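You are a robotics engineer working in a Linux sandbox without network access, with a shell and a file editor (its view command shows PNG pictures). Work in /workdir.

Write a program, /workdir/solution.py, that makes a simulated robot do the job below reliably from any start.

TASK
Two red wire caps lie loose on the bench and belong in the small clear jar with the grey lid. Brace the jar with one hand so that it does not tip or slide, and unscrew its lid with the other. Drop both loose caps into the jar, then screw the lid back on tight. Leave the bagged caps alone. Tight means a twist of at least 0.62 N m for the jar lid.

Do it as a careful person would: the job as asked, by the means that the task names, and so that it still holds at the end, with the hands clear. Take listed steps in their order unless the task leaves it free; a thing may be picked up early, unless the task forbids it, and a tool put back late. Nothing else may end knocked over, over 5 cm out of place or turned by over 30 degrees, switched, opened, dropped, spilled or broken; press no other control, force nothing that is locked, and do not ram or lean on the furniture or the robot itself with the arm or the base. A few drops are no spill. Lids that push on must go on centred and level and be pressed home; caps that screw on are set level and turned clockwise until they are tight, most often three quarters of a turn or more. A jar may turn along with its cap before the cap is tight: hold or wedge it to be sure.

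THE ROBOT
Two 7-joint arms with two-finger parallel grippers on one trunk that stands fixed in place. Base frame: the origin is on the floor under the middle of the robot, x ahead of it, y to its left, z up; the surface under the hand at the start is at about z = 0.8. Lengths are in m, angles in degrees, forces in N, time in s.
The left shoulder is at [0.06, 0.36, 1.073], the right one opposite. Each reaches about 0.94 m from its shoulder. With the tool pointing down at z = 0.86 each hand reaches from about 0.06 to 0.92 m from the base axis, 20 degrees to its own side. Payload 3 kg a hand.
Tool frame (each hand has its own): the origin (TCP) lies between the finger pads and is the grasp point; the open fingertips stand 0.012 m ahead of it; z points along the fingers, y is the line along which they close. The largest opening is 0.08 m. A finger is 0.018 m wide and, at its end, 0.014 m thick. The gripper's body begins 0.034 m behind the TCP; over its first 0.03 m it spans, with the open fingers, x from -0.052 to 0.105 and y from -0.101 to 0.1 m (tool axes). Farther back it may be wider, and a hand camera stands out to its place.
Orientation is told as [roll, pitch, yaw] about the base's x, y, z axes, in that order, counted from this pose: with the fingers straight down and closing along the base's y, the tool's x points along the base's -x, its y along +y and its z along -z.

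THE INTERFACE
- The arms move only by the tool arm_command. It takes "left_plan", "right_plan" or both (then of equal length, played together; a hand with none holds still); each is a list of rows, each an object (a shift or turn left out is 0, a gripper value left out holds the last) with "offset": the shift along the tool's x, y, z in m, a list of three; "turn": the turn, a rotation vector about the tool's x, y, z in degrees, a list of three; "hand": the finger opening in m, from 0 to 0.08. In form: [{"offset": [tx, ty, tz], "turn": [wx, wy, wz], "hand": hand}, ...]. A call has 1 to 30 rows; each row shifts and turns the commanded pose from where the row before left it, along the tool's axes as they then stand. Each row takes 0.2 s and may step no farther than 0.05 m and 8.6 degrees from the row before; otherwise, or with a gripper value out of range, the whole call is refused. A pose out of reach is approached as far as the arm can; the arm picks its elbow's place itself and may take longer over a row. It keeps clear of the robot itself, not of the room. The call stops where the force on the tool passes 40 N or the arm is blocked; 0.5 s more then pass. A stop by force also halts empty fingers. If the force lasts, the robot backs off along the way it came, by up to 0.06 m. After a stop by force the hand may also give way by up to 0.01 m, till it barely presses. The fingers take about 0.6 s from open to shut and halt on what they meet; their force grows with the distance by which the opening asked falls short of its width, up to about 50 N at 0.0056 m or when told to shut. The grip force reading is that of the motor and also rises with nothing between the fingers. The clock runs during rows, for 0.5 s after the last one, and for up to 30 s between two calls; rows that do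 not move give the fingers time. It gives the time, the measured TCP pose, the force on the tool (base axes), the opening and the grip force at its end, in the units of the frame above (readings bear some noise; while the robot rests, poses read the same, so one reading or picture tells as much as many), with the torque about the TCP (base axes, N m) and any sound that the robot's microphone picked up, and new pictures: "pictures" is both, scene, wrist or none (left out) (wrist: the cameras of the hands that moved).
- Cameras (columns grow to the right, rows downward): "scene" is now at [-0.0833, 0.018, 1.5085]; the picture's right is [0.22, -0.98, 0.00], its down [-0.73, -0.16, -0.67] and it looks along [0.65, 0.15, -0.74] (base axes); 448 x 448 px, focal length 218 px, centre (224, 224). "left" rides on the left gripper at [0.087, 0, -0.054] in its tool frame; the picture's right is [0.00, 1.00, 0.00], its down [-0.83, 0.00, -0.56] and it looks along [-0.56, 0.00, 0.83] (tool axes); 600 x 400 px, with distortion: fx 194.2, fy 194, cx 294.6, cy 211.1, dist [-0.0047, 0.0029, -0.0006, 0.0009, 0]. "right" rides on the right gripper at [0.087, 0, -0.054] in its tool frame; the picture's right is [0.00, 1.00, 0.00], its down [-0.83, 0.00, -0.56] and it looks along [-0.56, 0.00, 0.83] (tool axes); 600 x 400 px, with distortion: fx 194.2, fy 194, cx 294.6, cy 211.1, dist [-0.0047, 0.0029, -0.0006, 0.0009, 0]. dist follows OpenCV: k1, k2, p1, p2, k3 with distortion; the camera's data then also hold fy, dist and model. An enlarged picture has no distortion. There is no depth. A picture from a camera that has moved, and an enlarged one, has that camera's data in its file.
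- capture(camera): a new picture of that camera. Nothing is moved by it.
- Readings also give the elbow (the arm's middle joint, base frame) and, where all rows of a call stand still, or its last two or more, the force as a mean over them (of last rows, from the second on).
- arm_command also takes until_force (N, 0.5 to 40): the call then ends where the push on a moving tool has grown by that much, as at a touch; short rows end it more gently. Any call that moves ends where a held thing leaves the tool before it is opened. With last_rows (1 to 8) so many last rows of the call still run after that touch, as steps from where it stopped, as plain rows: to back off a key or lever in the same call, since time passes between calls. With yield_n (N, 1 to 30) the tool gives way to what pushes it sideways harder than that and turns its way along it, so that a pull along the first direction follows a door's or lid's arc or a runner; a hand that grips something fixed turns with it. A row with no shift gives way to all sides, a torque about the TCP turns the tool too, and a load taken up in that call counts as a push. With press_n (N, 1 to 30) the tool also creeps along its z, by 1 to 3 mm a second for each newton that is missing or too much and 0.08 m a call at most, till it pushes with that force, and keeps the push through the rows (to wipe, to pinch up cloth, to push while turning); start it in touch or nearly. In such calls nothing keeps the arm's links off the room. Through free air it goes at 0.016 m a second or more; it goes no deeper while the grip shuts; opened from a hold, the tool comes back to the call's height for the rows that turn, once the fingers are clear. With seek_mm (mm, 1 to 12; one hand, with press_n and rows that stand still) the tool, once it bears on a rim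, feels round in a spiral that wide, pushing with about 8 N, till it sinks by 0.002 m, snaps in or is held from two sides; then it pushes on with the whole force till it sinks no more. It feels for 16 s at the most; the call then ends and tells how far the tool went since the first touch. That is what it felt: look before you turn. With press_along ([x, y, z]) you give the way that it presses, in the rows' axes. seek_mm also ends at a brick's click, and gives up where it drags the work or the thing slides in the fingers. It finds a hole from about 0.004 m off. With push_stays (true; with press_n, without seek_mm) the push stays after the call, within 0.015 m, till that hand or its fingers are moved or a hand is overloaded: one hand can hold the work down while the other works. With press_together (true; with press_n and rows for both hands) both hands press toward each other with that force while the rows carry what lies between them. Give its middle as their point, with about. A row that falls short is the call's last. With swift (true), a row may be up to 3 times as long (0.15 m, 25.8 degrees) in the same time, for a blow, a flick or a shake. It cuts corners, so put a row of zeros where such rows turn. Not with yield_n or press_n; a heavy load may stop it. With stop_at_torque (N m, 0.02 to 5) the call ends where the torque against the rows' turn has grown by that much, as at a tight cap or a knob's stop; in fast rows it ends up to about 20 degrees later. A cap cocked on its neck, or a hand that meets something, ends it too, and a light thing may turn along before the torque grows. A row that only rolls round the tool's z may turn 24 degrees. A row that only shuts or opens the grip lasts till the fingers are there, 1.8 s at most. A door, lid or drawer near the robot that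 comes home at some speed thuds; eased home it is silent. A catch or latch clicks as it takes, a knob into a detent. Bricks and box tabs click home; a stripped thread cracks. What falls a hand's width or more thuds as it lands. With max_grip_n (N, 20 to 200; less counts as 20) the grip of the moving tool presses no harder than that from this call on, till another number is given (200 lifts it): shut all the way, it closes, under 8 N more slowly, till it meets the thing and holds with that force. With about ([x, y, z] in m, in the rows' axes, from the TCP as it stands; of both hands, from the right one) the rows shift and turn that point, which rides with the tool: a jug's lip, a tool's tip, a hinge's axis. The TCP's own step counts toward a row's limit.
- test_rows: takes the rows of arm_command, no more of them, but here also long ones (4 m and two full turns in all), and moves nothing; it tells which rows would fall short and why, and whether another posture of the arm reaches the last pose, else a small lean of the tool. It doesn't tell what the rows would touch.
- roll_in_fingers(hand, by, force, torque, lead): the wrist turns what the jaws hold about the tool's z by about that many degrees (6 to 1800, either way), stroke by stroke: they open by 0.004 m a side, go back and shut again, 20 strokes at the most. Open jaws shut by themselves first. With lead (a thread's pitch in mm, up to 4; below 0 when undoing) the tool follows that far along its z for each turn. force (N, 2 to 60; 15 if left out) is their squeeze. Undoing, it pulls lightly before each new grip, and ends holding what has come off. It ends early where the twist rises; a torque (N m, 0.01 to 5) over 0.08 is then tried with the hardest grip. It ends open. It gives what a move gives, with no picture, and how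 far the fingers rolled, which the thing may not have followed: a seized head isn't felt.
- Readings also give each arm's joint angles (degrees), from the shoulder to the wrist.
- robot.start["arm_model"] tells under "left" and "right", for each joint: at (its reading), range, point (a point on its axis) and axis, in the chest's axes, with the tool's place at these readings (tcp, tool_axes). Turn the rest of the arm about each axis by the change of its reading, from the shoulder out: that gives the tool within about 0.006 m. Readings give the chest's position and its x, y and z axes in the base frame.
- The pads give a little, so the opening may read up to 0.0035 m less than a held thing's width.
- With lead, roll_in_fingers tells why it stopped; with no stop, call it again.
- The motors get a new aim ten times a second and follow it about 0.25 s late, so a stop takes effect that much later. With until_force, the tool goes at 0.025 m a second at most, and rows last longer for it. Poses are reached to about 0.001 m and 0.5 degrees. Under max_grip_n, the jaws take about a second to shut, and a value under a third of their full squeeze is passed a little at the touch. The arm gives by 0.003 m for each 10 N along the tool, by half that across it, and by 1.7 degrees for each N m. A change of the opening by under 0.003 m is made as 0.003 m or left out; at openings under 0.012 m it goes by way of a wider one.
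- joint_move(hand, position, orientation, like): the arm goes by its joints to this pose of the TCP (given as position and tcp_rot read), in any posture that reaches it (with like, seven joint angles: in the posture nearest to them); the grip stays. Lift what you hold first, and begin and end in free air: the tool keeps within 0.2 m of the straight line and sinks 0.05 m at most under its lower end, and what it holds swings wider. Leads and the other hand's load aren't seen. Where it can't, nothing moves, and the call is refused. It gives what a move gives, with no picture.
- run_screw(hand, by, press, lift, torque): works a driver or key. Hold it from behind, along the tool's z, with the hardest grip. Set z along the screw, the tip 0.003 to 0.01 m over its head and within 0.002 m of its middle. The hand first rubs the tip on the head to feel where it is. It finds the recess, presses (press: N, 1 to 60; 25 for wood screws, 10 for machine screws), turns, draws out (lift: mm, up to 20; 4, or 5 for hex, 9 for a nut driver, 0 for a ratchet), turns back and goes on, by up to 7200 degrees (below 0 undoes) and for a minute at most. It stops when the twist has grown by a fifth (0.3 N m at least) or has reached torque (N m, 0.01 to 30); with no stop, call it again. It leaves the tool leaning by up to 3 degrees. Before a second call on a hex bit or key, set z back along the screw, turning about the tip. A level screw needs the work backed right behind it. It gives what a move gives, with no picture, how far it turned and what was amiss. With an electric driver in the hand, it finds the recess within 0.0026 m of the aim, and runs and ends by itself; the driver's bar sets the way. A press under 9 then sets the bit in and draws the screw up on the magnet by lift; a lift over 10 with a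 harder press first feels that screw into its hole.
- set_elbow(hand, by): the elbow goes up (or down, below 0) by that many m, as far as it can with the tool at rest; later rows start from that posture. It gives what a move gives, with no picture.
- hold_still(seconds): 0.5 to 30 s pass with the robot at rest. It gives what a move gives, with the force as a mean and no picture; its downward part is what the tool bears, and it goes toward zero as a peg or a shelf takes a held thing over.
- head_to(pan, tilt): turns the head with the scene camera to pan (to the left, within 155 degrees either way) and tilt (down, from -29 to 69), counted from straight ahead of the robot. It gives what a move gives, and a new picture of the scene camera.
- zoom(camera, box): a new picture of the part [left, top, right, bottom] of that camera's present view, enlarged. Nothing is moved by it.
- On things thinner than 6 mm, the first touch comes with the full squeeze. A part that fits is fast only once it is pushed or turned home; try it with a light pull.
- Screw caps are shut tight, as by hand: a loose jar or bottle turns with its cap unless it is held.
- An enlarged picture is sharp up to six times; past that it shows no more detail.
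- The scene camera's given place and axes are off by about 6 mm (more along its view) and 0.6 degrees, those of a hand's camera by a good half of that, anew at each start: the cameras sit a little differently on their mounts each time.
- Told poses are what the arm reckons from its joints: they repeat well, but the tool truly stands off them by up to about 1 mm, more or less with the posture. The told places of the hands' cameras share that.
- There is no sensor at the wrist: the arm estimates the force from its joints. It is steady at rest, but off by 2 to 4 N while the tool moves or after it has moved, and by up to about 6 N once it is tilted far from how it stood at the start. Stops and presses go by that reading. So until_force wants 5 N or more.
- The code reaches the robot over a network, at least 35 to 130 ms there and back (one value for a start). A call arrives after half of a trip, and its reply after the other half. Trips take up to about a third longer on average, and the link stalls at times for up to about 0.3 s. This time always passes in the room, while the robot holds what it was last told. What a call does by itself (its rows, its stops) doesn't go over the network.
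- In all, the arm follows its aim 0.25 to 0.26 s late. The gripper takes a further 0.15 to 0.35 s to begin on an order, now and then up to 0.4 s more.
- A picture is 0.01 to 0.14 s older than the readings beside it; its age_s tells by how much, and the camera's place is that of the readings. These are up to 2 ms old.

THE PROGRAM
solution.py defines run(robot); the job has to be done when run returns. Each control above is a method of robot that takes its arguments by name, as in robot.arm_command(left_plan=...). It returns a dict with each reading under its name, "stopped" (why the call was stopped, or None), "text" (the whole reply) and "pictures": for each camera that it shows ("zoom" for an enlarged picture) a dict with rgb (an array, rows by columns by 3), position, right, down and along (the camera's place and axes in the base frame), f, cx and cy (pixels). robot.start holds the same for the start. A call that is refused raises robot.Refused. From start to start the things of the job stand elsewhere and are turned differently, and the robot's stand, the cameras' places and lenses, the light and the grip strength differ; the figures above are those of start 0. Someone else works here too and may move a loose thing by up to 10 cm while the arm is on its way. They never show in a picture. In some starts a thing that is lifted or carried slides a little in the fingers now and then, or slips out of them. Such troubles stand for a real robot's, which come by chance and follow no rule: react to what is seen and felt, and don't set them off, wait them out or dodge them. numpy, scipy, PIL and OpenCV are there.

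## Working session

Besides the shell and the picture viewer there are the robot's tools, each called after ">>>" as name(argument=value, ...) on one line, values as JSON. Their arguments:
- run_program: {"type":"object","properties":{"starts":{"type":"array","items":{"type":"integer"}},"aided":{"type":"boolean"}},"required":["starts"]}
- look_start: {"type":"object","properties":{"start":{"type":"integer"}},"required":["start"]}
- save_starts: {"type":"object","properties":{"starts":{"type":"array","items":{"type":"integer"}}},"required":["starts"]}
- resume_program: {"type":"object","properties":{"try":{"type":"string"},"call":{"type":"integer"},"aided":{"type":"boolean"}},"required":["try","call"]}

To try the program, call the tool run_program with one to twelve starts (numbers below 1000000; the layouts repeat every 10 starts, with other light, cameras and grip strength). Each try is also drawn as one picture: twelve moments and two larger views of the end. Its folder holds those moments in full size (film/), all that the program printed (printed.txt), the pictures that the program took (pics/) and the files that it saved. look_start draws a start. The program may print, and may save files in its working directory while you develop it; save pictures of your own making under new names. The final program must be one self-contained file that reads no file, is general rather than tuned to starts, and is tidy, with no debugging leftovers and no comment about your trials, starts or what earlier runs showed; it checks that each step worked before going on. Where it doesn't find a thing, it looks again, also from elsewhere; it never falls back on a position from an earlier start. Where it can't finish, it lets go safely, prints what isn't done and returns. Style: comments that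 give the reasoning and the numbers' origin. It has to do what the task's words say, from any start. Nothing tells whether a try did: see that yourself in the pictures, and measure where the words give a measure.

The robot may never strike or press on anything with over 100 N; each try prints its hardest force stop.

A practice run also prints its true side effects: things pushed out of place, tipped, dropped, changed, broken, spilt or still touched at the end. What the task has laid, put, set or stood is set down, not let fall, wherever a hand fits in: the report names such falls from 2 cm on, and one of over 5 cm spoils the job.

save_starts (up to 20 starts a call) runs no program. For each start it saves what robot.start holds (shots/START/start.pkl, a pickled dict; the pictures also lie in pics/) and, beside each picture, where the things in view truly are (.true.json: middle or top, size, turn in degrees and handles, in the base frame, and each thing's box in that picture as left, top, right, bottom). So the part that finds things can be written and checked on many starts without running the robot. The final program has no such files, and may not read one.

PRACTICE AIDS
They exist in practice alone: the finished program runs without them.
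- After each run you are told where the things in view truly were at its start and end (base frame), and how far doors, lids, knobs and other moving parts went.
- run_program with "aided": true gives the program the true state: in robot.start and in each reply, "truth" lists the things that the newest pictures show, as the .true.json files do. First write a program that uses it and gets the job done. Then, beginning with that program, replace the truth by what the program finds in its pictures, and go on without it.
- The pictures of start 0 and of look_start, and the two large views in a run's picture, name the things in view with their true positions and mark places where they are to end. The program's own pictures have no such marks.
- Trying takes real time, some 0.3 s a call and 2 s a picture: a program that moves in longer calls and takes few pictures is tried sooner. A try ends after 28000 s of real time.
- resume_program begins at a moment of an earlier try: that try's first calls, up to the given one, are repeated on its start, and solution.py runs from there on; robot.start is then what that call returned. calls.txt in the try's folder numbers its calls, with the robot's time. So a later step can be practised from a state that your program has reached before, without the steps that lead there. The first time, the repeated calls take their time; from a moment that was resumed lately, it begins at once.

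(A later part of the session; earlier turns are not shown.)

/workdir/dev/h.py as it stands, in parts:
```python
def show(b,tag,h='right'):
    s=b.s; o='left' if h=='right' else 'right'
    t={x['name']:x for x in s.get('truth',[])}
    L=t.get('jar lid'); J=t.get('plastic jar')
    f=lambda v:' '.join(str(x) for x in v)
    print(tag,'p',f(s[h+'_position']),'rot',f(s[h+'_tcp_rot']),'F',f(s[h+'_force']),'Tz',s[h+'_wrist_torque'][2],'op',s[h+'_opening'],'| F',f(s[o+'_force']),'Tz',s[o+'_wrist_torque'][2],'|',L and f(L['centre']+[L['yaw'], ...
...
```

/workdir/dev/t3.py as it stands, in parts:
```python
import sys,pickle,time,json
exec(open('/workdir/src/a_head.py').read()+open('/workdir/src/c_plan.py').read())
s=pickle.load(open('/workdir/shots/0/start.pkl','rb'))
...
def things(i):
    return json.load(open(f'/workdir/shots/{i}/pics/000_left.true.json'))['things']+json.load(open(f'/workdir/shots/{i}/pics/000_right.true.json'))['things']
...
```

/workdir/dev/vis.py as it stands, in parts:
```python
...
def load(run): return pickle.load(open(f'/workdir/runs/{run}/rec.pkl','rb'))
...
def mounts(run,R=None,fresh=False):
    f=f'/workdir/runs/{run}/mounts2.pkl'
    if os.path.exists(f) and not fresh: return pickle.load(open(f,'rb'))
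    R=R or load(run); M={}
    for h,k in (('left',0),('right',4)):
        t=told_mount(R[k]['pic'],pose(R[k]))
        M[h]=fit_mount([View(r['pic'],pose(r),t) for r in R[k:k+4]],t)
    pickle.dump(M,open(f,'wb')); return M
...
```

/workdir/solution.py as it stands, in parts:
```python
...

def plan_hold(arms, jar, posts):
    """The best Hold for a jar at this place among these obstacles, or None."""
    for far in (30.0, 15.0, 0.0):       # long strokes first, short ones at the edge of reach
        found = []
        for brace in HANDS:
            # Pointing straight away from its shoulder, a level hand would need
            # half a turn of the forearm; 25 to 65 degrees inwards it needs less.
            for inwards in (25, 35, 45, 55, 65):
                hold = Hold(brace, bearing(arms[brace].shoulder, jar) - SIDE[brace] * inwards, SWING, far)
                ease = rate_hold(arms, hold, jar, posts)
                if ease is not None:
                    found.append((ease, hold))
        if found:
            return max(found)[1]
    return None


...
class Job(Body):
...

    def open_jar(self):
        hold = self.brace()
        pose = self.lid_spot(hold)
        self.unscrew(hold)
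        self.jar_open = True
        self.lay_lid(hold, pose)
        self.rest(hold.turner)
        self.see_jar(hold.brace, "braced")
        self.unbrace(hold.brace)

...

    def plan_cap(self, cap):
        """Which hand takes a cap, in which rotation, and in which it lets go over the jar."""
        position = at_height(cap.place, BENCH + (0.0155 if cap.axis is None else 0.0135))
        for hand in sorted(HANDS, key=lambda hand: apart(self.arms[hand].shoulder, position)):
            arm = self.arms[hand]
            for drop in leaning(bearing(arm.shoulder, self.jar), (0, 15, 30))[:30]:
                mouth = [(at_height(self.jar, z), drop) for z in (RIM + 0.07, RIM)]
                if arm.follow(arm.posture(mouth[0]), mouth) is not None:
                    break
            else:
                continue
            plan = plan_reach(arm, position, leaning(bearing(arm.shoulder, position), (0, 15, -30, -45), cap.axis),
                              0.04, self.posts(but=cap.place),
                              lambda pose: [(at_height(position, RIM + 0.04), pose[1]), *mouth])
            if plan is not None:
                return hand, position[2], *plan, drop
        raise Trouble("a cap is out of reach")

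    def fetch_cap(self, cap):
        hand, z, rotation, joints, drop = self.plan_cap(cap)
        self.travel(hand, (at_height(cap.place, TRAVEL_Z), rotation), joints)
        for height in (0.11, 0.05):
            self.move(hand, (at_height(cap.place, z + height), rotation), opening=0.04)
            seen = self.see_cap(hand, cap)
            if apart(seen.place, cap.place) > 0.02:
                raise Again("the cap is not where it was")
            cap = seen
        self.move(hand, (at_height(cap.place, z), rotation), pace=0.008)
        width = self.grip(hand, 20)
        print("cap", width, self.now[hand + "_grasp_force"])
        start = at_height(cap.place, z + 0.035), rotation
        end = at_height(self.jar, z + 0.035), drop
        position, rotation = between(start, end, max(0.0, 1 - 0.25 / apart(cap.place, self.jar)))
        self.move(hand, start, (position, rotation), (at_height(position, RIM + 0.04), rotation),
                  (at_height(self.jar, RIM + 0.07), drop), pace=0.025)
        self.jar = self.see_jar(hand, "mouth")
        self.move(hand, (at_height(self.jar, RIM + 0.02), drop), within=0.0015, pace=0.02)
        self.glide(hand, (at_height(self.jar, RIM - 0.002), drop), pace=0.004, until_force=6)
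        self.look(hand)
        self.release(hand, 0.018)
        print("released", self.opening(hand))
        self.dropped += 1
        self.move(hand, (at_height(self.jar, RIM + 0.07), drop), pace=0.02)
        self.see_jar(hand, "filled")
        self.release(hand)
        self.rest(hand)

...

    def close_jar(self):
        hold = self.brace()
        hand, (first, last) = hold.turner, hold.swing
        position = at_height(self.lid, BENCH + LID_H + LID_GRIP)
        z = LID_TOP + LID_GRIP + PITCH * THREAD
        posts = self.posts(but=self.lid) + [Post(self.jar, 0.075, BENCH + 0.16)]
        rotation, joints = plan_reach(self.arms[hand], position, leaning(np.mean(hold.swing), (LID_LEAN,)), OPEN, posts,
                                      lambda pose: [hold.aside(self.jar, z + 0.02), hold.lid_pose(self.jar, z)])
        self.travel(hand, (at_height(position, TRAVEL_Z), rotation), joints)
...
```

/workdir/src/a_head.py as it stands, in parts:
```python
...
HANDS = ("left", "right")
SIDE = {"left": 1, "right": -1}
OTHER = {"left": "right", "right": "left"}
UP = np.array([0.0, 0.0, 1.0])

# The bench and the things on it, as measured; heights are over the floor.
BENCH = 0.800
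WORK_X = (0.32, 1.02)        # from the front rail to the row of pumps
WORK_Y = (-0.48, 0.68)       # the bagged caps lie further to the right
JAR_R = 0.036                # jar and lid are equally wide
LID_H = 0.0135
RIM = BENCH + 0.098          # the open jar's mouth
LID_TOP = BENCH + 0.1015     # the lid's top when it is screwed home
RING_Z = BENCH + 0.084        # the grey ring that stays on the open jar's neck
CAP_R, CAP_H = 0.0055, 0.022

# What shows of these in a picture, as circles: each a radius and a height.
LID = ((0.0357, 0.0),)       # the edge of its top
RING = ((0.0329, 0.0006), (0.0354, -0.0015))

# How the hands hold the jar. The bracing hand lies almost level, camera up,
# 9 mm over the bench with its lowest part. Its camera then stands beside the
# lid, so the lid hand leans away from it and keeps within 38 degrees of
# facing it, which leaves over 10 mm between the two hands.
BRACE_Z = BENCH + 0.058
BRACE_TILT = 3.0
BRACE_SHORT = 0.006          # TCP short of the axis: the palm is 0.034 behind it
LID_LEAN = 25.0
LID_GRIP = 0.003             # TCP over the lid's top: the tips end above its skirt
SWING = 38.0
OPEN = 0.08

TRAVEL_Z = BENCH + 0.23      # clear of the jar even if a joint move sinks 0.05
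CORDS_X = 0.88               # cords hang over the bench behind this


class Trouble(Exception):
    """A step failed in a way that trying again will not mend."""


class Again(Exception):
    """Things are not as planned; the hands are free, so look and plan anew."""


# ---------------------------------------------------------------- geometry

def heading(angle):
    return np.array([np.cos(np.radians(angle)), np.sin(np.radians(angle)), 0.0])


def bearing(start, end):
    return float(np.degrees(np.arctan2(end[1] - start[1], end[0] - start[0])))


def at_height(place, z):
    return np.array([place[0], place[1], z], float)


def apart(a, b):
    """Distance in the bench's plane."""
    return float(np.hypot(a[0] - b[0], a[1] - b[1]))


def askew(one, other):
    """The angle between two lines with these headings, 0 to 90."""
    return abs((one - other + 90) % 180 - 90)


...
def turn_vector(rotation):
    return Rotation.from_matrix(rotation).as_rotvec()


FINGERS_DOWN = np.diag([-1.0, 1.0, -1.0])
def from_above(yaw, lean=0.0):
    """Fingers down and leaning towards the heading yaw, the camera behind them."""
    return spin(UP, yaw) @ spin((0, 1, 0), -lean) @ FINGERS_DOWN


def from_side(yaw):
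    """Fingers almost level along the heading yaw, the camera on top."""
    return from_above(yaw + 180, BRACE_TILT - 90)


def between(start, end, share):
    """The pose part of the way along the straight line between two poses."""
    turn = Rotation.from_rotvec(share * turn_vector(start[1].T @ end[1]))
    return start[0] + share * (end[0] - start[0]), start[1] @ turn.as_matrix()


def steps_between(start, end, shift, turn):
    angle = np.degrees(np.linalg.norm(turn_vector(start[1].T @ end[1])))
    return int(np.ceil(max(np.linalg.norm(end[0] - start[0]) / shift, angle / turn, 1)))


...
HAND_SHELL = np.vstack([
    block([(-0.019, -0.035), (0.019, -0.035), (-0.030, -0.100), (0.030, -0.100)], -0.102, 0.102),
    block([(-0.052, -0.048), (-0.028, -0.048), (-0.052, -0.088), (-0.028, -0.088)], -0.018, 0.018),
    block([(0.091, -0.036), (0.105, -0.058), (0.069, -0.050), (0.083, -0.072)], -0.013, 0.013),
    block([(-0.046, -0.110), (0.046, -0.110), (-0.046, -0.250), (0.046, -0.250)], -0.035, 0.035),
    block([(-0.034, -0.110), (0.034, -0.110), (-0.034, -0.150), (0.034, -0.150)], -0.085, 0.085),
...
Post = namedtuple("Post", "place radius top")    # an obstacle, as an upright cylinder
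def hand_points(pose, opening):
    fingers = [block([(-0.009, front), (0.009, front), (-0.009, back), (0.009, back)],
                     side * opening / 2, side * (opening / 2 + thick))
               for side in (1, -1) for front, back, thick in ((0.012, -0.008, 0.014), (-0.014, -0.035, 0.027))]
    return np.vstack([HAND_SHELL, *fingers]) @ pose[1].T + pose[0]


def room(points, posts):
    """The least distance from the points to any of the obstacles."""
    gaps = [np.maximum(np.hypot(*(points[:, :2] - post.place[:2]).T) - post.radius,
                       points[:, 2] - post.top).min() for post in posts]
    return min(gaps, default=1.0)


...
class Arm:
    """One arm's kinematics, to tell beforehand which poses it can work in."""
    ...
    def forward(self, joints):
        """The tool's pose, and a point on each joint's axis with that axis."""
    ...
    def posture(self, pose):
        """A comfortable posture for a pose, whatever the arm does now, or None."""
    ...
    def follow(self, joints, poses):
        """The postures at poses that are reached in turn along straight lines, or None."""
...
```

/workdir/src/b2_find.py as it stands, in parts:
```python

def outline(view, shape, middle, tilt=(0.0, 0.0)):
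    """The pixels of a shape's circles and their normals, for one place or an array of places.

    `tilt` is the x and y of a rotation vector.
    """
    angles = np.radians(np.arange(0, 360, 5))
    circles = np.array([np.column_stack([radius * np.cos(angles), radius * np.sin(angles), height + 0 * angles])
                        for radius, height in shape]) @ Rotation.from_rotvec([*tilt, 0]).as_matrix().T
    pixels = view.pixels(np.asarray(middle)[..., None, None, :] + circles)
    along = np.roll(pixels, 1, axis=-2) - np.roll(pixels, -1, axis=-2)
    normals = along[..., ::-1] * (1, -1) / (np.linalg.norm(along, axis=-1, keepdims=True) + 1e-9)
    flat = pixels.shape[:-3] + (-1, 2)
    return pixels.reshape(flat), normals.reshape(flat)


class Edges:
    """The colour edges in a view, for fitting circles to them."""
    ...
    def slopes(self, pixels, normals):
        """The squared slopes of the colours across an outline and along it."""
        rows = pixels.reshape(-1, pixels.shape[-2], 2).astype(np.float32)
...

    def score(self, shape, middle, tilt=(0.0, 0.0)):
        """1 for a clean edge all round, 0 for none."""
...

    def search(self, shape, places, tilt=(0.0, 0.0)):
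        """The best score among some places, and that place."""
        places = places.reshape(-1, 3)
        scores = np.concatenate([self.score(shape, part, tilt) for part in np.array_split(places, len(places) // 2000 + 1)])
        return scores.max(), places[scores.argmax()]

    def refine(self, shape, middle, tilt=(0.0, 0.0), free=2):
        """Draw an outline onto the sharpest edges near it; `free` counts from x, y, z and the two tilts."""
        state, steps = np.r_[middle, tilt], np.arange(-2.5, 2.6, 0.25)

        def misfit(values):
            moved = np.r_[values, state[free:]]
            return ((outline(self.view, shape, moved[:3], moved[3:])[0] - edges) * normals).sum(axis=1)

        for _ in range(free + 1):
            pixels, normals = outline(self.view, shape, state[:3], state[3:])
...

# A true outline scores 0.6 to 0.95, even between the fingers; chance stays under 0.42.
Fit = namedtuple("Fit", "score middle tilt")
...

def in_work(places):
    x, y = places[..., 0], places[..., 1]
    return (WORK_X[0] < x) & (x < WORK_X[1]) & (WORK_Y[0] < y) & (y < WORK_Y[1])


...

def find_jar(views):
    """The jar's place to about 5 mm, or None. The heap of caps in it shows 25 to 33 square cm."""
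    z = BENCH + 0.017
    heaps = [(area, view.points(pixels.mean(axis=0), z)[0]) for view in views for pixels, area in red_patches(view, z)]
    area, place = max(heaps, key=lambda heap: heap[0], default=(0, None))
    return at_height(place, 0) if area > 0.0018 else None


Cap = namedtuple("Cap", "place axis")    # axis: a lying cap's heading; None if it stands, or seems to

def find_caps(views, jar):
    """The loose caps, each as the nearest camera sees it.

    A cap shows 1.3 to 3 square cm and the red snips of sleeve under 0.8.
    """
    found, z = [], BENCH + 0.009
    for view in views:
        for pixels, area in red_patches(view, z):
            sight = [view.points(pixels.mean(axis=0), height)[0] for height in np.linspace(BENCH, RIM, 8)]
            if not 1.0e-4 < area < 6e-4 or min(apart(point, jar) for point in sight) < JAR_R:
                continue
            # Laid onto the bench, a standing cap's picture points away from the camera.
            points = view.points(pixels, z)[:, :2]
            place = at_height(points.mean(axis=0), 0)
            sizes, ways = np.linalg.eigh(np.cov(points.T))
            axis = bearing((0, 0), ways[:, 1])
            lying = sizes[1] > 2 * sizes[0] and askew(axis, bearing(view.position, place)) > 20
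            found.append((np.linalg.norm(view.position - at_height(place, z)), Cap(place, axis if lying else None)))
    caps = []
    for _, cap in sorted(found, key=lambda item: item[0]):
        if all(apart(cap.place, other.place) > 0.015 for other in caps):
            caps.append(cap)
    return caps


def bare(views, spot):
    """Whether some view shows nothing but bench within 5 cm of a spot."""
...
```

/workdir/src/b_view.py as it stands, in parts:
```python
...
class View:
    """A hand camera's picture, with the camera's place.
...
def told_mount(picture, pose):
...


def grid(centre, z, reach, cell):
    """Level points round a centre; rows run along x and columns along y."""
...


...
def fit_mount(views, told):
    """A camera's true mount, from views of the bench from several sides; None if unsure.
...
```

```bash
cd /workdir && ls dev runs && cat dev/truth_hooks.py dev/vis.py && cat dev/v17.py
```

```text
dev:
e1.py
e2.py
e3.py
e4.py
e5.py
front.png
geom.py
h.py
lib.py
m_left.png
m_right.png
m_scene.png
mont.py
montage.py
o.png
o2.png
showrec.py
side.png
t1.py
t2.py
t3.py
truth_hooks.py
v1.py
v10.py
v11.py
v12.py
v13.py
v14.py
v15.py
v16.py
v17.py
v2.py
v3.py
v4.py
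v5.py
v6.py
v7.py
v8.py
v9.py
vis.py

runs:
002_start0
003_start0
004_start0
005_start0
006_start0
006_start10
006_start20
006_start30
006_start40
006_start50
007_start0
008_start0
009_start1
009_start20
009_start24
009_start26
009_start3
009_start7
009_start8
009_start9

import pickle
np.set_printoptions(precision=4,suppress=True,linewidth=200)
REC=[]; LAST={}
def _look(self,hand,tag=''):
    r=self.robot.capture(camera=hand)
    T=[t for t in r['truth'] if t['name'] in('plastic jar','jar lid','wire cap')]
    REC.append(dict(tag=tag,hand=hand,pic=r['pictures'][hand],truth=T,time=self.now['time_s'],open=self.jar_open,read={k:v for k,v in self.now.items() if k.startswith(('left_','right_'))}))
    self.T=T
    for t in T:
        if t['name']!='wire cap': LAST[t['name']]=t
    return None
Job.look=_look
def _see_jar(self,hand,tag):
    self.look(hand,tag); return at_height(LAST['plastic jar']['centre'],0)
def _see_lid(self,hand):
    self.look(hand,'lid'); return at_height(LAST['jar lid']['centre'],0)
def _caps(self):
    j=LAST['plastic jar']['centre']
    return [Cap(at_height(t['centre'],0),None if t['tilt']<45 else t['yaw']) for t in self.T if t['name']=='wire cap' and apart(t['centre'],j)>0.035]
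def _see_cap(self,hand,cap):
    self.look(hand,'cap'); return min(_caps(self),key=lambda c:apart(c.place,cap.place))
def _survey(self):
    caps=[]
    for h in HANDS:
        self.look(h,'survey'); caps+=[c for c in _caps(self) if all(apart(c.place,o.place)>0.003 for o in caps)]
    self.caps=caps; self.jar=at_height(LAST['plastic jar']['centre'],0)
    if self.jar_open: self.lid=at_height(LAST['jar lid']['centre'],0)
    print('survey',self.now['time_s'],[(t['name'][-3:],t['centre'],t['yaw'],t['tilt']) for t in self.T])
def _held(self,hand,tag):
    self.look(hand,tag); print(tag,LAST['jar lid']['centre'],LAST['jar lid']['tilt'],LAST['plastic jar']['centre'])
Job.see_jar=_see_jar; Job.see_lid=_see_lid; Job.see_cap=_see_cap; Job.survey=_survey; Job.see_held_lid=_held; Job.bare=lambda s,p:True
_run=run
def run(robot):
    import io,contextlib,traceback
    buf=io.StringIO()
    with contextlib.redirect_stdout(buf):
        try: _run(robot); end='END OK'
        except Exception as e: traceback.print_exc(file=buf); end='EXC '+repr(e)[:300]
    open('log.txt','w').write(buf.getvalue()); print(end)
    pickle.dump(REC,open('rec.pkl','wb'))
import sys,pickle,time,os,glob
exec(''.join(open('/workdir/src/'+f).read() for f in('a_head.py','b_view.py','b2_find.py')))
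np.set_printoptions(precision=2,suppress=True,linewidth=200)
RUNS=['008_start0']+[f'009_start{s}' for s in (1,3,7,8,9,20,24,26)]
def load(run): return pickle.load(open(f'/workdir/runs/{run}/rec.pkl','rb'))
def pose(r,h=None):
    h=h or r['hand']; rd=r['read']
    return np.array(rd[h+'_position']),Rotation.from_euler('xyz',rd[h+'_tcp_rot'],degrees=True).as_matrix()@FINGERS_DOWN
def mounts(run,R=None,fresh=False):
    f=f'/workdir/runs/{run}/mounts2.pkl'
    if os.path.exists(f) and not fresh: return pickle.load(open(f,'rb'))
    R=R or load(run); M={}
    for h,k in (('left',0),('right',4)):
        t=told_mount(R[k]['pic'],pose(R[k]))
        M[h]=fit_mount([View(r['pic'],pose(r),t) for r in R[k:k+4]],t)
    pickle.dump(M,open(f,'wb')); return M
def view(r,M): return View(r['pic'],pose(r),M[r['hand']])
def tr(r,name): return [t for t in r['truth'] if t['name']==name]
exec(open('/workdir/dev/vis.py').read())
SURE=0.3
from collections import defaultdict
S=defaultdict(list)
def plain(v,mid,tilt):
    px=outline(v,[(r,0) for r in (.008,.014,.02,.025,.029)],mid,tilt)[0]
    e=Edges(v); a,b=e.slopes(px,px*0); g=(a+b)/e.floor
    c=np.log(cv2.remap(cv2.GaussianBlur(v.rgb,(0,0),1),px[None].astype(np.float32),None,cv2.INTER_LINEAR)[0]+20); ch=c[:,0]-c[:,2]
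    return np.percentile(g,75),np.percentile(g,90),np.mean(g>1),np.mean(g>3),np.subtract(*np.percentile(ch,[90,10]))
for run in RUNS[1:]:
    R=load(run); M=mounts(run,R); o=[]
    for i,r in enumerate(R):
        v=view(r,M)
        if r['tag']=='braced' and r['open']:
            c=at_height(tr(r,'plastic jar')[0]['centre'],LID_TOP+.003)
            f=find_lid_close(v,c,np.array([1.,0,0])); S['false'].append(plain(v,f.middle,f.tilt))
        elif r['tag'] in('hover','seated','closed','lid','braced') or r['tag']=='brace' and not r['open']:
            S[r['tag']].append(plain(v,np.array(tr(r,'jar lid')[0]['centre'])+[0,0,.007],(0,0)))
for k,a in S.items(): print(k,np.min(a,0),np.max(a,0))
```

```bash
cd /workdir && cat runs/009_start20/log.txt | head -120; cat dev/showrec.py; ls runs/009_start20; python3 -c "
import json;d=json.load(open('shots/2/pics/000_scene.true.json'));print(json.dumps(d)[:3000])"
```

```text
survey 37.0 [('jar', [0.663, -0.162, 0.849], 78.0, 0), ('cap', [0.544, 0.478, 0.811], -49.0, 0), ('cap', [0.747, 0.234, 0.811], 141.0, 0), ('lid', [0.663, -0.162, 0.894], 78.0, 0)]
Hold(brace='left', yaw=-75.88031524646183, near=38.0, far=30.0)
laid None [ 0.702  -0.3174  0.8169] 0.07
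survey 122.6 [('jar', [0.663, -0.166, 0.849], 87.0, 0), ('cap', [0.544, 0.478, 0.811], -49.0, 0), ('cap', [0.747, 0.234, 0.811], 141.0, 0), ('lid', [0.704, -0.317, 0.807], 21.0, 0)]
cap 0.0085 25.9
released 0.0175
survey 150.0 [('jar', [0.663, -0.166, 0.849], 87.0, 0), ('cap', [0.544, 0.478, 0.811], -49.0, 0), ('cap', [0.649, -0.15, 0.833], -82.0, 98), ('lid', [0.704, -0.317, 0.807], 21.0, 0)]
cap 0.0088 20.2
again: the left hand did not get where it should: stopped in row 23 (left hand): the held thing left the tool; the commanded pose is now the measured one 165.3 {'left': (array([0.6167, 0.0792, 0.9184]), 0.005), 'right': (array([ 0.4796, -0.3301,  1.0999]), 0.08)}
survey 170.7 [('jar', [0.663, -0.166, 0.849], 87.0, 0), ('cap', [0.718, 0.029, 0.804], -122.0, 95), ('cap', [0.649, -0.15, 0.833], -82.0, 98), ('lid', [0.704, -0.317, 0.807], 21.0, 0)]
cap 0.0225 16.1
released 0.0217
survey 197.2 [('jar', [0.663, -0.166, 0.849], 87.0, 0), ('cap', [0.669, -0.151, 0.833], 155.0, 91), ('cap', [0.649, -0.15, 0.832], -85.0, 96), ('lid', [0.704, -0.317, 0.807], 21.0, 0)]
survey 197.2 [('jar', [0.663, -0.166, 0.849], 87.0, 0), ('cap', [0.669, -0.151, 0.833], 155.0, 91), ('cap', [0.649, -0.15, 0.832], -85.0, 96), ('lid', [0.704, -0.317, 0.807], 21.0, 0)]
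Hold(brace='left', yaw=-76.0968929926427, near=38.0, far=30.0)
lid 0.07
hover [0.662, -0.165, 0.911] 0 [0.662, -0.165, 0.849]
seated stopped in row 10 (right hand): the force on the tool changed by as much as was asked; the commanded pose now lies on the row's line, as far along as the tool got [0.0005 0.0001 0.0006]
seated [0.663, -0.165, 0.898] 0 [0.663, -0.165, 0.849]
stroke 68 [0.11 0.3 ] None [0.0005 0.     0.0002]
stroke 136 [0.27 0.25] None [ 0.0009 -0.0002 -0.0008]
stroke 204 [-0.12  0.12] None [ 0.0009  0.0001 -0.0022]
stroke 220 [ 0.01 -0.01] None [ 0.0007 -0.0004 -0.0019]
   226 [-0.03  0.01] 0.069
   232 [0.08 0.07] 0.069
   238 [-0.06  0.18] 0.069
   244 [0.08 0.19] 0.069
   250 [0.41 0.34] 0.069
   256 [0.73 0.63] 0.069
   259 [0.83 0.75] 0.069
   262 [0.78 0.85] 0.069
   265 [1.11 0.97] 0.069
survey 281.5 [('jar', [0.662, -0.165, 0.849], 87.0, 0), ('cap', [0.668, -0.15, 0.832], 157.0, 88), ('cap', [0.647, -0.149, 0.832], -91.0, 91), ('lid', [0.662, -0.165, 0.895], 154.0, 0)]
import sys,pickle,numpy as np,cv2
R=pickle.load(open(sys.argv[1]+'/rec.pkl','rb')); nc=int(sys.argv[2]); sc=float(sys.argv[3])
if len(sys.argv)==4: print([(i,r['tag'],r['hand'][0]) for i,r in enumerate(R)]); sys.exit()
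ims=[]
for i in map(int,sys.argv[4:]):
    im=cv2.resize(R[i]['pic']['rgb'][...,::-1],None,fx=sc,fy=sc,interpolation=cv2.INTER_AREA if sc<1 else cv2.INTER_CUBIC); cv2.putText(im,f"{i} {R[i]['tag']} {R[i]['hand']}",(4,16),0,0.5,(0,255,255),1); ims.append(im)
while len(ims)%nc: ims.append(ims[0]*0)
cv2.imwrite('/workdir/dev/o.png',np.vstack([np.hstack(ims[k:k+nc]) for k in range(0,len(ims),nc)]))
calls.txt
film
film.png
log.txt
mounts.pkl
mounts2.pkl
pics
printed.txt
rec.pkl
solution.py
{"time_s": 0.0, "things": [{"name": "plastic jar", "centre": [0.857, -0.044, 0.849], "size": [0.072, 0.072, 0.098], "yaw": -34.0, "tilt": 0, "foot_top_z": [0.8, 0.898], "box": [250, 224, 263, 240]}, {"name": "wire cap", "centre": [0.641, 0.358, 0.811], "size": [0.011, 0.011, 0.022], "yaw": 179.0, "tilt": 0, "foot_top_z": [0.8, 0.822]}, {"name": "wire cap", "centre": [0.719, -0.038, 0.811], "size": [0.011, 0.011, 0.022], "yaw": 44.0, "tilt": 0, "foot_top_z": [0.8, 0.822]}, {"name": "jar lid", "centre": [0.857, -0.044, 0.894], "size": [0.072, 0.072, 0.014], "yaw": -34.0, "tilt": 0, "foot_top_z": [0.887, 0.901], "box": [250, 219, 263, 228]}]}
```

View /workdir/runs/009_start20/film.png

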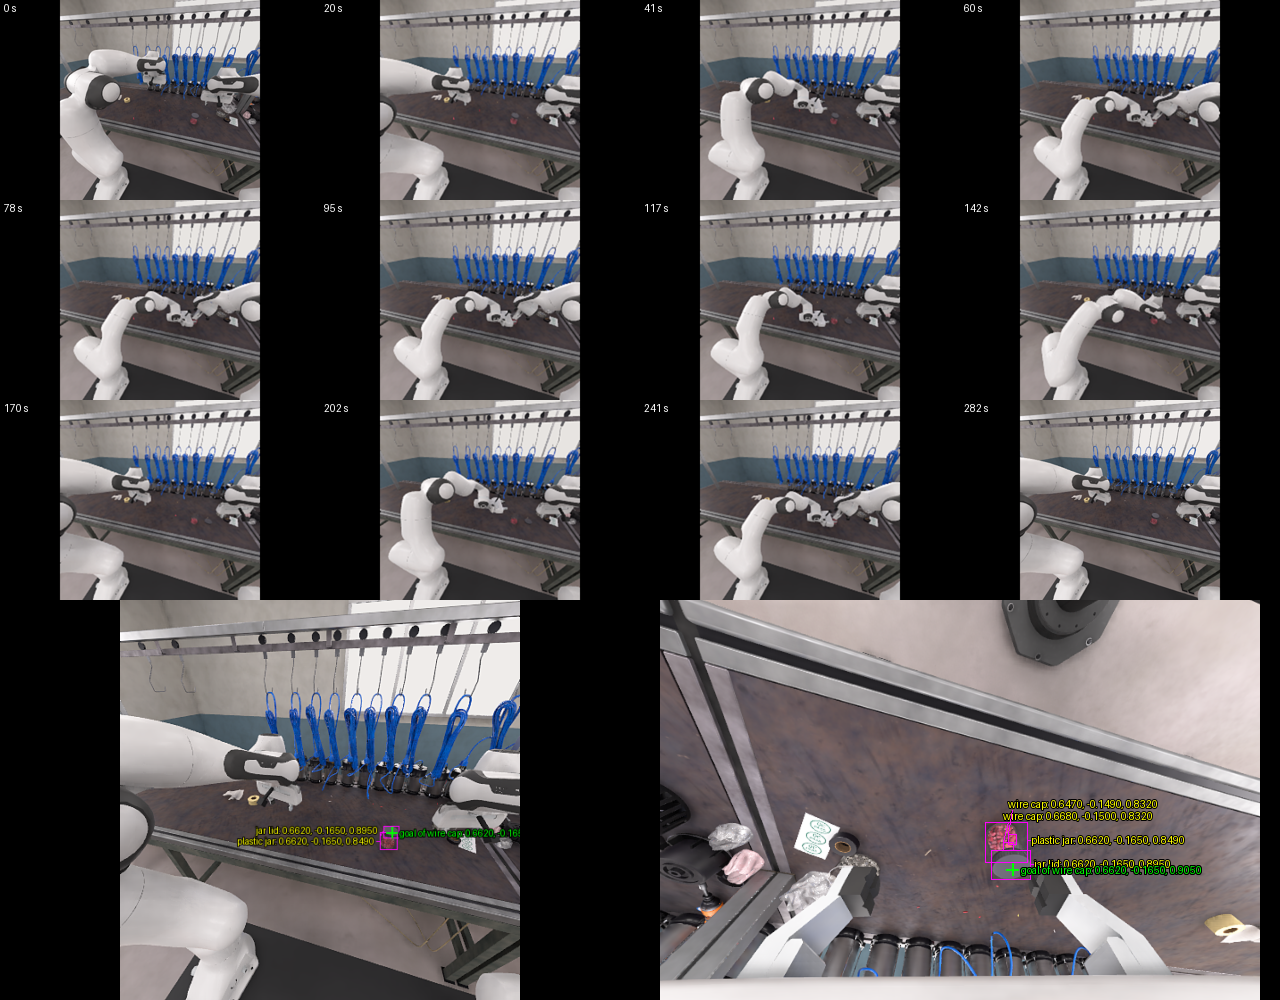

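```bash
cd /workdir && ls shots/2/pics; cat runs/009_start20/printed.txt; head -60 runs/009_start20/calls.txt | cut -c1-200; wc -l runs/009_start20/calls.txt; cat dev/v16.py
```

```text
000_left.json
000_left.png
000_left.true.json
000_right.json
000_right.png
000_right.true.json
000_scene.json
000_scene.png
000_scene.true.json
END OK
1 2.0 s joint_move
2 3.4 s joint_move
3 5.7 s joint_move
4 5.8 s capture
5 9.2 s arm_command
6 9.3 s capture
7 13.7 s arm_command
8 13.9 s capture
9 16.5 s arm_command
10 16.6 s capture
11 17.7 s arm_command
12 20.1 s joint_move
13 22.4 s joint_move
14 22.7 s capture
15 26.1 s arm_command
16 26.2 s capture
17 30.6 s arm_command
18 30.8 s capture
19 33.4 s arm_command
20 33.5 s capture
21 34.4 s arm_command
22 37.0 s joint_move
23 37.1 s capture
24 37.3 s capture
25 41.1 s joint_move
26 41.9 s arm_command
27 42.0 s capture
28 43.9 s arm_command
29 44.0 s capture
30 45.3 s arm_command
31 45.5 s capture
32 46.3 s arm_command
33 47.1 s arm_command
34 49.2 s arm_command
35 51.0 s arm_command
36 51.1 s capture
37 54.3 s joint_move
38 55.5 s arm_command
39 57.2 s arm_command
40 58.8 s arm_command
41 60.4 s arm_command
42 62.0 s arm_command
43 64.6 s arm_command
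44 66.1 s arm_command
45 68.6 s arm_command
46 69.5 s arm_command
47 71.2 s arm_command
48 73.9 s arm_command
49 75.3 s arm_command
50 77.8 s arm_command
51 79.5 s arm_command
52 82.2 s arm_command
53 83.7 s arm_command
54 86.1 s arm_command
55 86.9 s arm_command
56 88.7 s arm_command
57 91.3 s arm_command
58 92.3 s arm_command
59 94.8 s arm_command
60 95.6 s arm_command
192 runs/009_start20/calls.txt
exec(open('/workdir/dev/vis.py').read())
from collections import defaultdict
S=defaultdict(list)
for run in RUNS[1:]:
    R=load(run); M=mounts(run,R); nb=0
    for i,r in enumerate(R):
        tag=r['tag']
        if tag not in('hover','seated','closed','brace','braced','mouth','lid'): continue
        if tag=='brace': tag+=str(nb%3); nb+=1
        v=view(r,M); e=Edges(v); t=tr(r,'jar lid'); m=e.products[...,0]+e.products[...,2]
        if tag in('hover','seated','closed','lid') or not r['open']: sh=LID; c=np.array(t[0]['centre'])+[0,0,.007]
        else: sh=RING; c=at_height(tr(r,'plastic jar')[0]['centre'],RING_Z)
        f=e.refine(sh,e.search(sh,grid(c,c[2],.002,.0005))[1],free=5 if tag in('hover','seated','closed') else 2)
        G=grid(c,c[2],.04,.002).reshape(-1,3); G=G[np.hypot(*(G-c)[:,:2].T)>.008]
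        row=[]
        for fl in (4*np.median(m),8*np.percentile(m,20),4*np.percentile(m,20),2*np.percentile(m,20)):
            e.floor=fl; row+=[e.score(sh,f.middle,f.tilt),e.search(sh,G)[0],e.search(sh,G+np.cross(UP,(c-v.position)/np.linalg.norm(c-v.position))*.1)[0]]
        S[len(sh),tag].append(row)
for k,a in S.items():
    a=np.array(a); print(k,' | '.join(f"{a[:,j].min():.2f} {a[:,j+1].max():.2f} {a[:,j+2].max():.2f}" for j in range(0,12,3)))
```

>>> look_start(start=2)

```text
time_s: 0.0
left_position: [0.515, 0.2414, 1.1809]
left_tcp_rot: [0.0, -0.2, -0.1]
left_force: [0.0, 0.0, 0.0]
left_wrist_torque: [0.0, 0.0, 0.0]
left_opening: 0.0799
left_grasp_force: 0.1
left_joint angles: [5.6, -16.7, 7.9, 120.4, 2.3, 76.0, 12.5]
left_elbow: [0.0461, 0.3498, 1.3991]
right_position: [0.5329, -0.2368, 1.1157]
right_tcp_rot: [0.0, 0.0, 0.0]
right_force: [0.0, 0.0, 0.0]
right_wrist_torque: [0.0, 0.0, 0.0]
right_opening: 0.0799
right_grasp_force: 0.0
right_joint angles: [6.8, -12.0, 7.3, 125.2, 1.6, 66.7, 13.3]
right_elbow: [0.0731, -0.3479, 1.399]
chest position: [-0.0, 0.0, 1.073]
chest axes: [[1.0, 0.0, 0.0], [0.0, 1.0, 0.0], [0.0, 0.0, 1.0]]
head pan, tilt: [7.6, 35.2]
pictures: runs/010_start2/pics/000_scene.png, runs/010_start2/pics/000_right.png, runs/010_start2/pics/000_left.png
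```

View /workdir/runs/010_start2/pics/000_right.png

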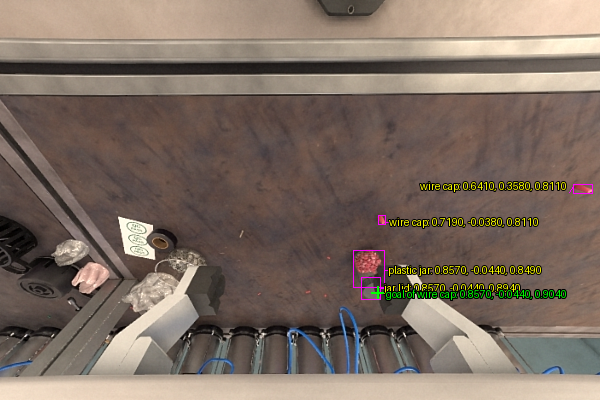

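View /workdir/runs/010_start2/pics/000_scene.png

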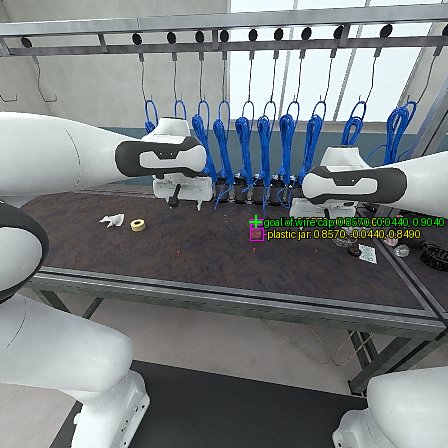

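```bash
cd /workdir && cp -r src src_old && python3 - <<'EOF'
import re
p='src/a_head.py'; s=open(p).read()
old=s[s.index("# The bench and the things on it"):s.index("class Trouble")]
new='''# The bench and the things on it, as measured; heights are over the floor.
BENCH = 0.800
WORK_X = (0.32, 1.02)        # from the front rail to the row of pumps
WORK_Y = (-0.48, 0.68)       # the bagged caps lie further to the right
CORDS_X = 0.88               # cords hang over the bench a few cm behind this
JAR_R = 0.036                # jar and lid are equally wide
LID_H = 0.0135
RIM = BENCH + 0.098          # the open jar's mouth
LID_TOP = BENCH + 0.1015     # the lid's top when it is screwed home
RING_Z = BENCH + 0.084       # the grey ring that stays on the open jar's neck
CAP_R, CAP_H = 0.0055, 0.022
LOOSE_CAPS = 2

PITCH = 0.0033 / 360         # the lid's rise for each degree
THREAD = 270                 # degrees from tight to free
# The twist to screw it to, in N m: the 0.62 asked for, plus twice the 0.15 to
# 0.2 by which an arm misjudges it, and still under the 1.2 that it comes with.
TIGHT = 1.0

# What shows of lid and ring in a picture, as circles: each a radius and a height.
LID = ((0.0357, 0.0),)       # the edge of its top
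RING = ((0.0329, 0.0006), (0.0354, -0.0015))

# How the hands hold the jar. The bracing hand lies almost level, camera up,
# 9 mm over the bench with its lowest part. Its camera then stands beside the
# lid, so the lid hand leans away from it and keeps within 38 degrees of
# facing it, which leaves over 10 mm between the two hands.
BRACE_Z = BENCH + 0.058
BRACE_TILT = 3.0
BRACE_SHORT = 0.006          # TCP short of the axis: the palm is 0.034 behind it
LID_LEAN = 25.0
LID_GRIP = 0.003             # TCP over the lid's top: the tips end above its skirt
SWING = 38.0
OPEN = 0.08

HOVER_Z = LID_TOP + LID_GRIP + 0.024     # a held lid clears the rim by 14 mm
TRAVEL_Z = BENCH + 0.23      # clear of the jar even if a joint move sinks 0.05
TOUCH = 6                    # N; just over the arm's own error of 2 to 4 N
BUMP = 12                    # N; ends a move that should have touched nothing

# The round things: the shape to look for and its height, the TCP's height to
# grip it from above, and how high it is carried. The jar is barely lifted, so
# that it stays upright if it slips; the lid is carried over the caps.
Round = namedtuple("Round", "name shape z grip lift")
LYING_LID = Round("lid", LID, BENCH + LID_H, BENCH + LID_H + LID_GRIP, 0.035)
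SHUT_JAR = Round("jar", LID, LID_TOP, LID_TOP - 0.002, 0.008)
OPEN_JAR = Round("jar", RING, RING_Z, RIM - 0.002, 0.008)

# Where the left hand looks over the bench from: x, y, z, yaw and lean; the
# right hand mirrors it. The first, where it rests, shows nearly all of it. The
# others show the front, the back, the side, and what lies behind the jar.
LOOKOUTS = ((0.48, 0.33, BENCH + 0.30, -15, 15), (0.46, 0.18, TRAVEL_Z, -20, -20), (0.68, 0.12, TRAVEL_Z, 0, 15),
            (0.60, 0.38, TRAVEL_Z, 50, 10), (0.72, 0.26, TRAVEL_Z, -110, 0))


'''
s=s.replace(old,new)
s=s.replace('''    """Things are not as planned; the hands are free, so look and plan anew."""''','''    """Things are not as planned: free the hands, look, and plan anew."""''')
s=s.replace('''def between(start, end, share):''','''def lookout(hand, x, y, z, yaw, lean):
    return np.array([x, SIDE[hand] * y, z]), from_above(SIDE[hand] * yaw, lean)


def between(start, end, share):''')
open(p,'w').write(s)

p='src/b2_find.py'; s=open(p).read()
s=s.replace('''    def search(self, shape, places, tilt=(0.0, 0.0)):
        """The best score among some places, and that place."""
        places = places.reshape(-1, 3)
        scores = np.concatenate([self.score(shape, part, tilt) for part in np.array_split(places, len(places) // 2000 + 1)])
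        return scores.max(), places[scores.argmax()]
''','''    def search(self, shape, places, tilt=(0.0, 0.0)):
        """The place with the best score."""
        places = places.reshape(-1, 3)
        parts = np.array_split(places, len(places) // 2000 + 1)
        return places[np.concatenate([self.score(shape, part, tilt) for part in parts]).argmax()]

    def plain(self, fit):
        """Whether a lid's outline is filled by a plain top.

        Under 8 % of a lid shows edges, and over 28 % of the jar's open mouth.
        """
        inside = [(radius, 0) for radius in (0.008, 0.014, 0.020, 0.025, 0.029)]
        across, along = self.slopes(*outline(self.view, inside, fit.middle, fit.tilt))
        return np.mean(across + along > 3 * self.floor) < 0.18
''')
a=s.index("# A true outline scores"); b=s.index("def in_work")
s=s[:a]+'''def find_round(view, thing, guess):
    """The place of a Round thing within 2 cm of a guess, to under 1 mm from 0.2 m or nearer; or None."""
    edges, middle = Edges(view), at_height(guess, thing.z)
    cell = 1.5 * np.linalg.norm(middle - view.position) / view.lens[0, 0]       # one and a half pixels
    fit = edges.refine(thing.shape, edges.search(thing.shape, grid(middle, thing.z, 0.02, cell)))
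    return at_height(fit.middle, 0) if fit.score > SURE else None


def find_lid(views, jar):
    """The lid's place anywhere on the bench, to about 3 mm, or None."""
    places = grid((np.mean(WORK_X), np.mean(WORK_Y)), LYING_LID.z, np.ptp(WORK_Y) / 2, 0.003)
    places = places[in_work(places) & (np.linalg.norm((places - jar)[..., :2], axis=-1) > 1.8 * JAR_R)]
    best = max((edges.refine(LID, edges.search(LID, places)) for edges in map(Edges, views)), key=lambda fit: fit.score)
    return at_height(best.middle, 0) if best.score > SURE else None


def find_lid_close(view, guess, pivot):
    """The Fit of a lid near the camera, or None.

    It is sought where it should be, then tipped about the line between the
    fingers (the pivot), then as far off as it can lie on the jar.
    """
    sharp, soft = Edges(view), Edges(view, 2.0)
    fits = [Fit(0, None, None)]
    for reach, cell, tips in ((0.003, 0.001, (0,)), (0.012, 0.0015, range(-15, 16, 3)), (JAR_R, 0.002, (0,))):
        places = np.array([grid(guess, guess[2] + lift, reach, cell) for lift in np.arange(-0.006, 0.0121, cell)])
        for tip in tips:
            tilt = np.radians(tip) * pivot[:2]
            rough = soft.refine(LID, soft.search(LID, places, tilt), tilt, free=5)
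            fit = sharp.refine(LID, rough.middle, rough.tilt, free=5)
            if sharp.plain(fit):
                fits.append(fit)
        best = max(fits, key=lambda fit: fit.score)
        if best.score > SURE + 0.1:
            break
    return best if best.score > SURE else None


'''+s[b:]
s=s.replace('''def outline(view''','''class Fit(namedtuple("Fit", "score middle tilt")):
    """Where an outline was found; the tilt is the x and y of a rotation vector."""

    @property
    def slant(self):
        return np.degrees(np.linalg.norm(self.tilt))


SURE = 0.5      # a true outline scores 0.55 to 0.95, even between the fingers; chance stays under 0.48


def outline(view''')
s=s.replace('''    """The pixels of a shape's circles and their normals, for one place or an array of places.

    `tilt` is the x and y of a rotation vector.
    """
''','''    """The pixels of a shape's circles and their normals, for one place or an array of places."""
''')
s=s.replace('''    found, z = [], BENCH + 0.009
''','''    found, z = [], BENCH + CAP_H / 2
''')
s=s.replace('''            lying = sizes[1] > 2 * sizes[0] and askew(axis, bearing(view.position, place)) > 20
            found.append((np.linalg.norm(view.position - at_height(place, z)), Cap(place, axis if lying else None)))
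''','''            cap = Cap(place, None)
            if sizes[1] > 2 * sizes[0] and askew(axis, bearing(view.position, place)) > 20:
                cap = Cap(at_height(view.points(pixels, BENCH + CAP_R).mean(axis=0), 0), axis)
            found.append((np.linalg.norm(view.position - at_height(place, z)), cap))
''')
open(p,'w').write(s)
EOF
cat > src/c_plan.py <<'EOF'


# ---------------------------------------------------------------- planning

class Hold(namedtuple("Hold", "brace yaw near far")):
    """A way for both hands to work at the jar.

    The hand `brace` points along the heading yaw. The other one swings from
    `near` degrees towards its own shoulder to `far` degrees the other way.
    """

    @property
    def turner(self):
        return OTHER[self.brace]

    @property
    def swing(self):
        """The lid hand's yaw at the clockwise and at the anticlockwise end of a stroke."""
        side = SIDE[self.turner]
        return sorted(self.yaw + 180 + side * angle for angle in (self.near, -self.far))

    def brace_pose(self, jar, back=BRACE_SHORT, z=BRACE_Z):
        return at_height(jar, z) - back * heading(self.yaw), from_side(self.yaw)

    def lid_pose(self, jar, z, yaw=None):
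        """The lid hand on the jar's axis; without a yaw, in the middle of its swing."""
        return at_height(jar, z), from_above(np.mean(self.swing) if yaw is None else yaw, LID_LEAN)

    def aside(self, jar, z):
        """The lid hand a lid's width from the jar, on the side away from the bracing hand."""
        position, rotation = self.lid_pose(jar, z)
        return position - 0.085 * heading(np.mean(self.swing)), rotation

    def posts(self, jar):
        """The bracing hand as obstacles: its fingers round the jar, and its body and wrist."""
        return [Post(jar, JAR_R + 0.027, RIM), Post(jar - 0.13 * heading(self.yaw), 0.14, BENCH + 0.25)]


def plan_hold(arms, jar, posts, fars=(30.0, 15.0, 0.0)):
    """The best Hold for a jar at this place among these obstacles, or None."""
    for far in fars:        # long strokes first, short ones at the edge of reach
        found = []
        for brace in HANDS:
            # Pointing straight away from its shoulder, a level hand would need
            # half a turn of the forearm; 25 to 65 degrees inwards it needs less.
            for inwards in (25, 35, 45, 55, 65):
                hold = Hold(brace, bearing(arms[brace].shoulder, jar) - SIDE[brace] * inwards, SWING, far)
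                ease = rate_hold(arms, hold, jar, posts)
                if ease is not None:
                    found.append((ease, hold))
        if found:
            return max(found)[1]
    return None


def rate_hold(arms, hold, jar, posts):
    """How far the joints stay from their limits in a Hold; None if it cannot be done."""
    holder, turner = arms[hold.brace], arms[hold.turner]
    way_in = [hold.brace_pose(jar, back) for back in (0.09, 0.06, 0.03, BRACE_SHORT)]
    if room(np.vstack([hand_points(pose, OPEN) for pose in way_in]), posts) < MARGIN:
        return None
    bracing = holder.follow(holder.posture(hold.brace_pose(jar, 0.13, TRAVEL_Z)), way_in[::3])
    if bracing is None:
        return None
    strokes = [hold.lid_pose(jar, LID_TOP + LID_GRIP, yaw) for yaw in hold.swing]
    turning = turner.follow(turner.posture(hold.aside(jar, TRAVEL_Z)), [hold.lid_pose(jar, HOVER_Z), *strokes * 2])
    if turning is None:
        return None
    # The links are about 0.06 thick in radius: they must clear the bench, the cords and each other.
    spine = holder.spine(bracing[-1])
    others = np.vstack([turner.spine(joints) for joints in turning])
    if (holder.forward(bracing[-1])[1][4, 2] < BRACE_Z + 0.03 or others[:, 0].max() > CORDS_X - 0.04
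            or np.linalg.norm(spine[:, None] - others[None], axis=2).min() < 0.16):
        return None
    return min(np.minimum(joints - arm.low, arm.high - joints).min()
               for arm, postures in ((holder, bracing), (turner, turning)) for joints in postures)


# How to come down on a thing: the hand, its rotation, and the arm's posture at travelling height.
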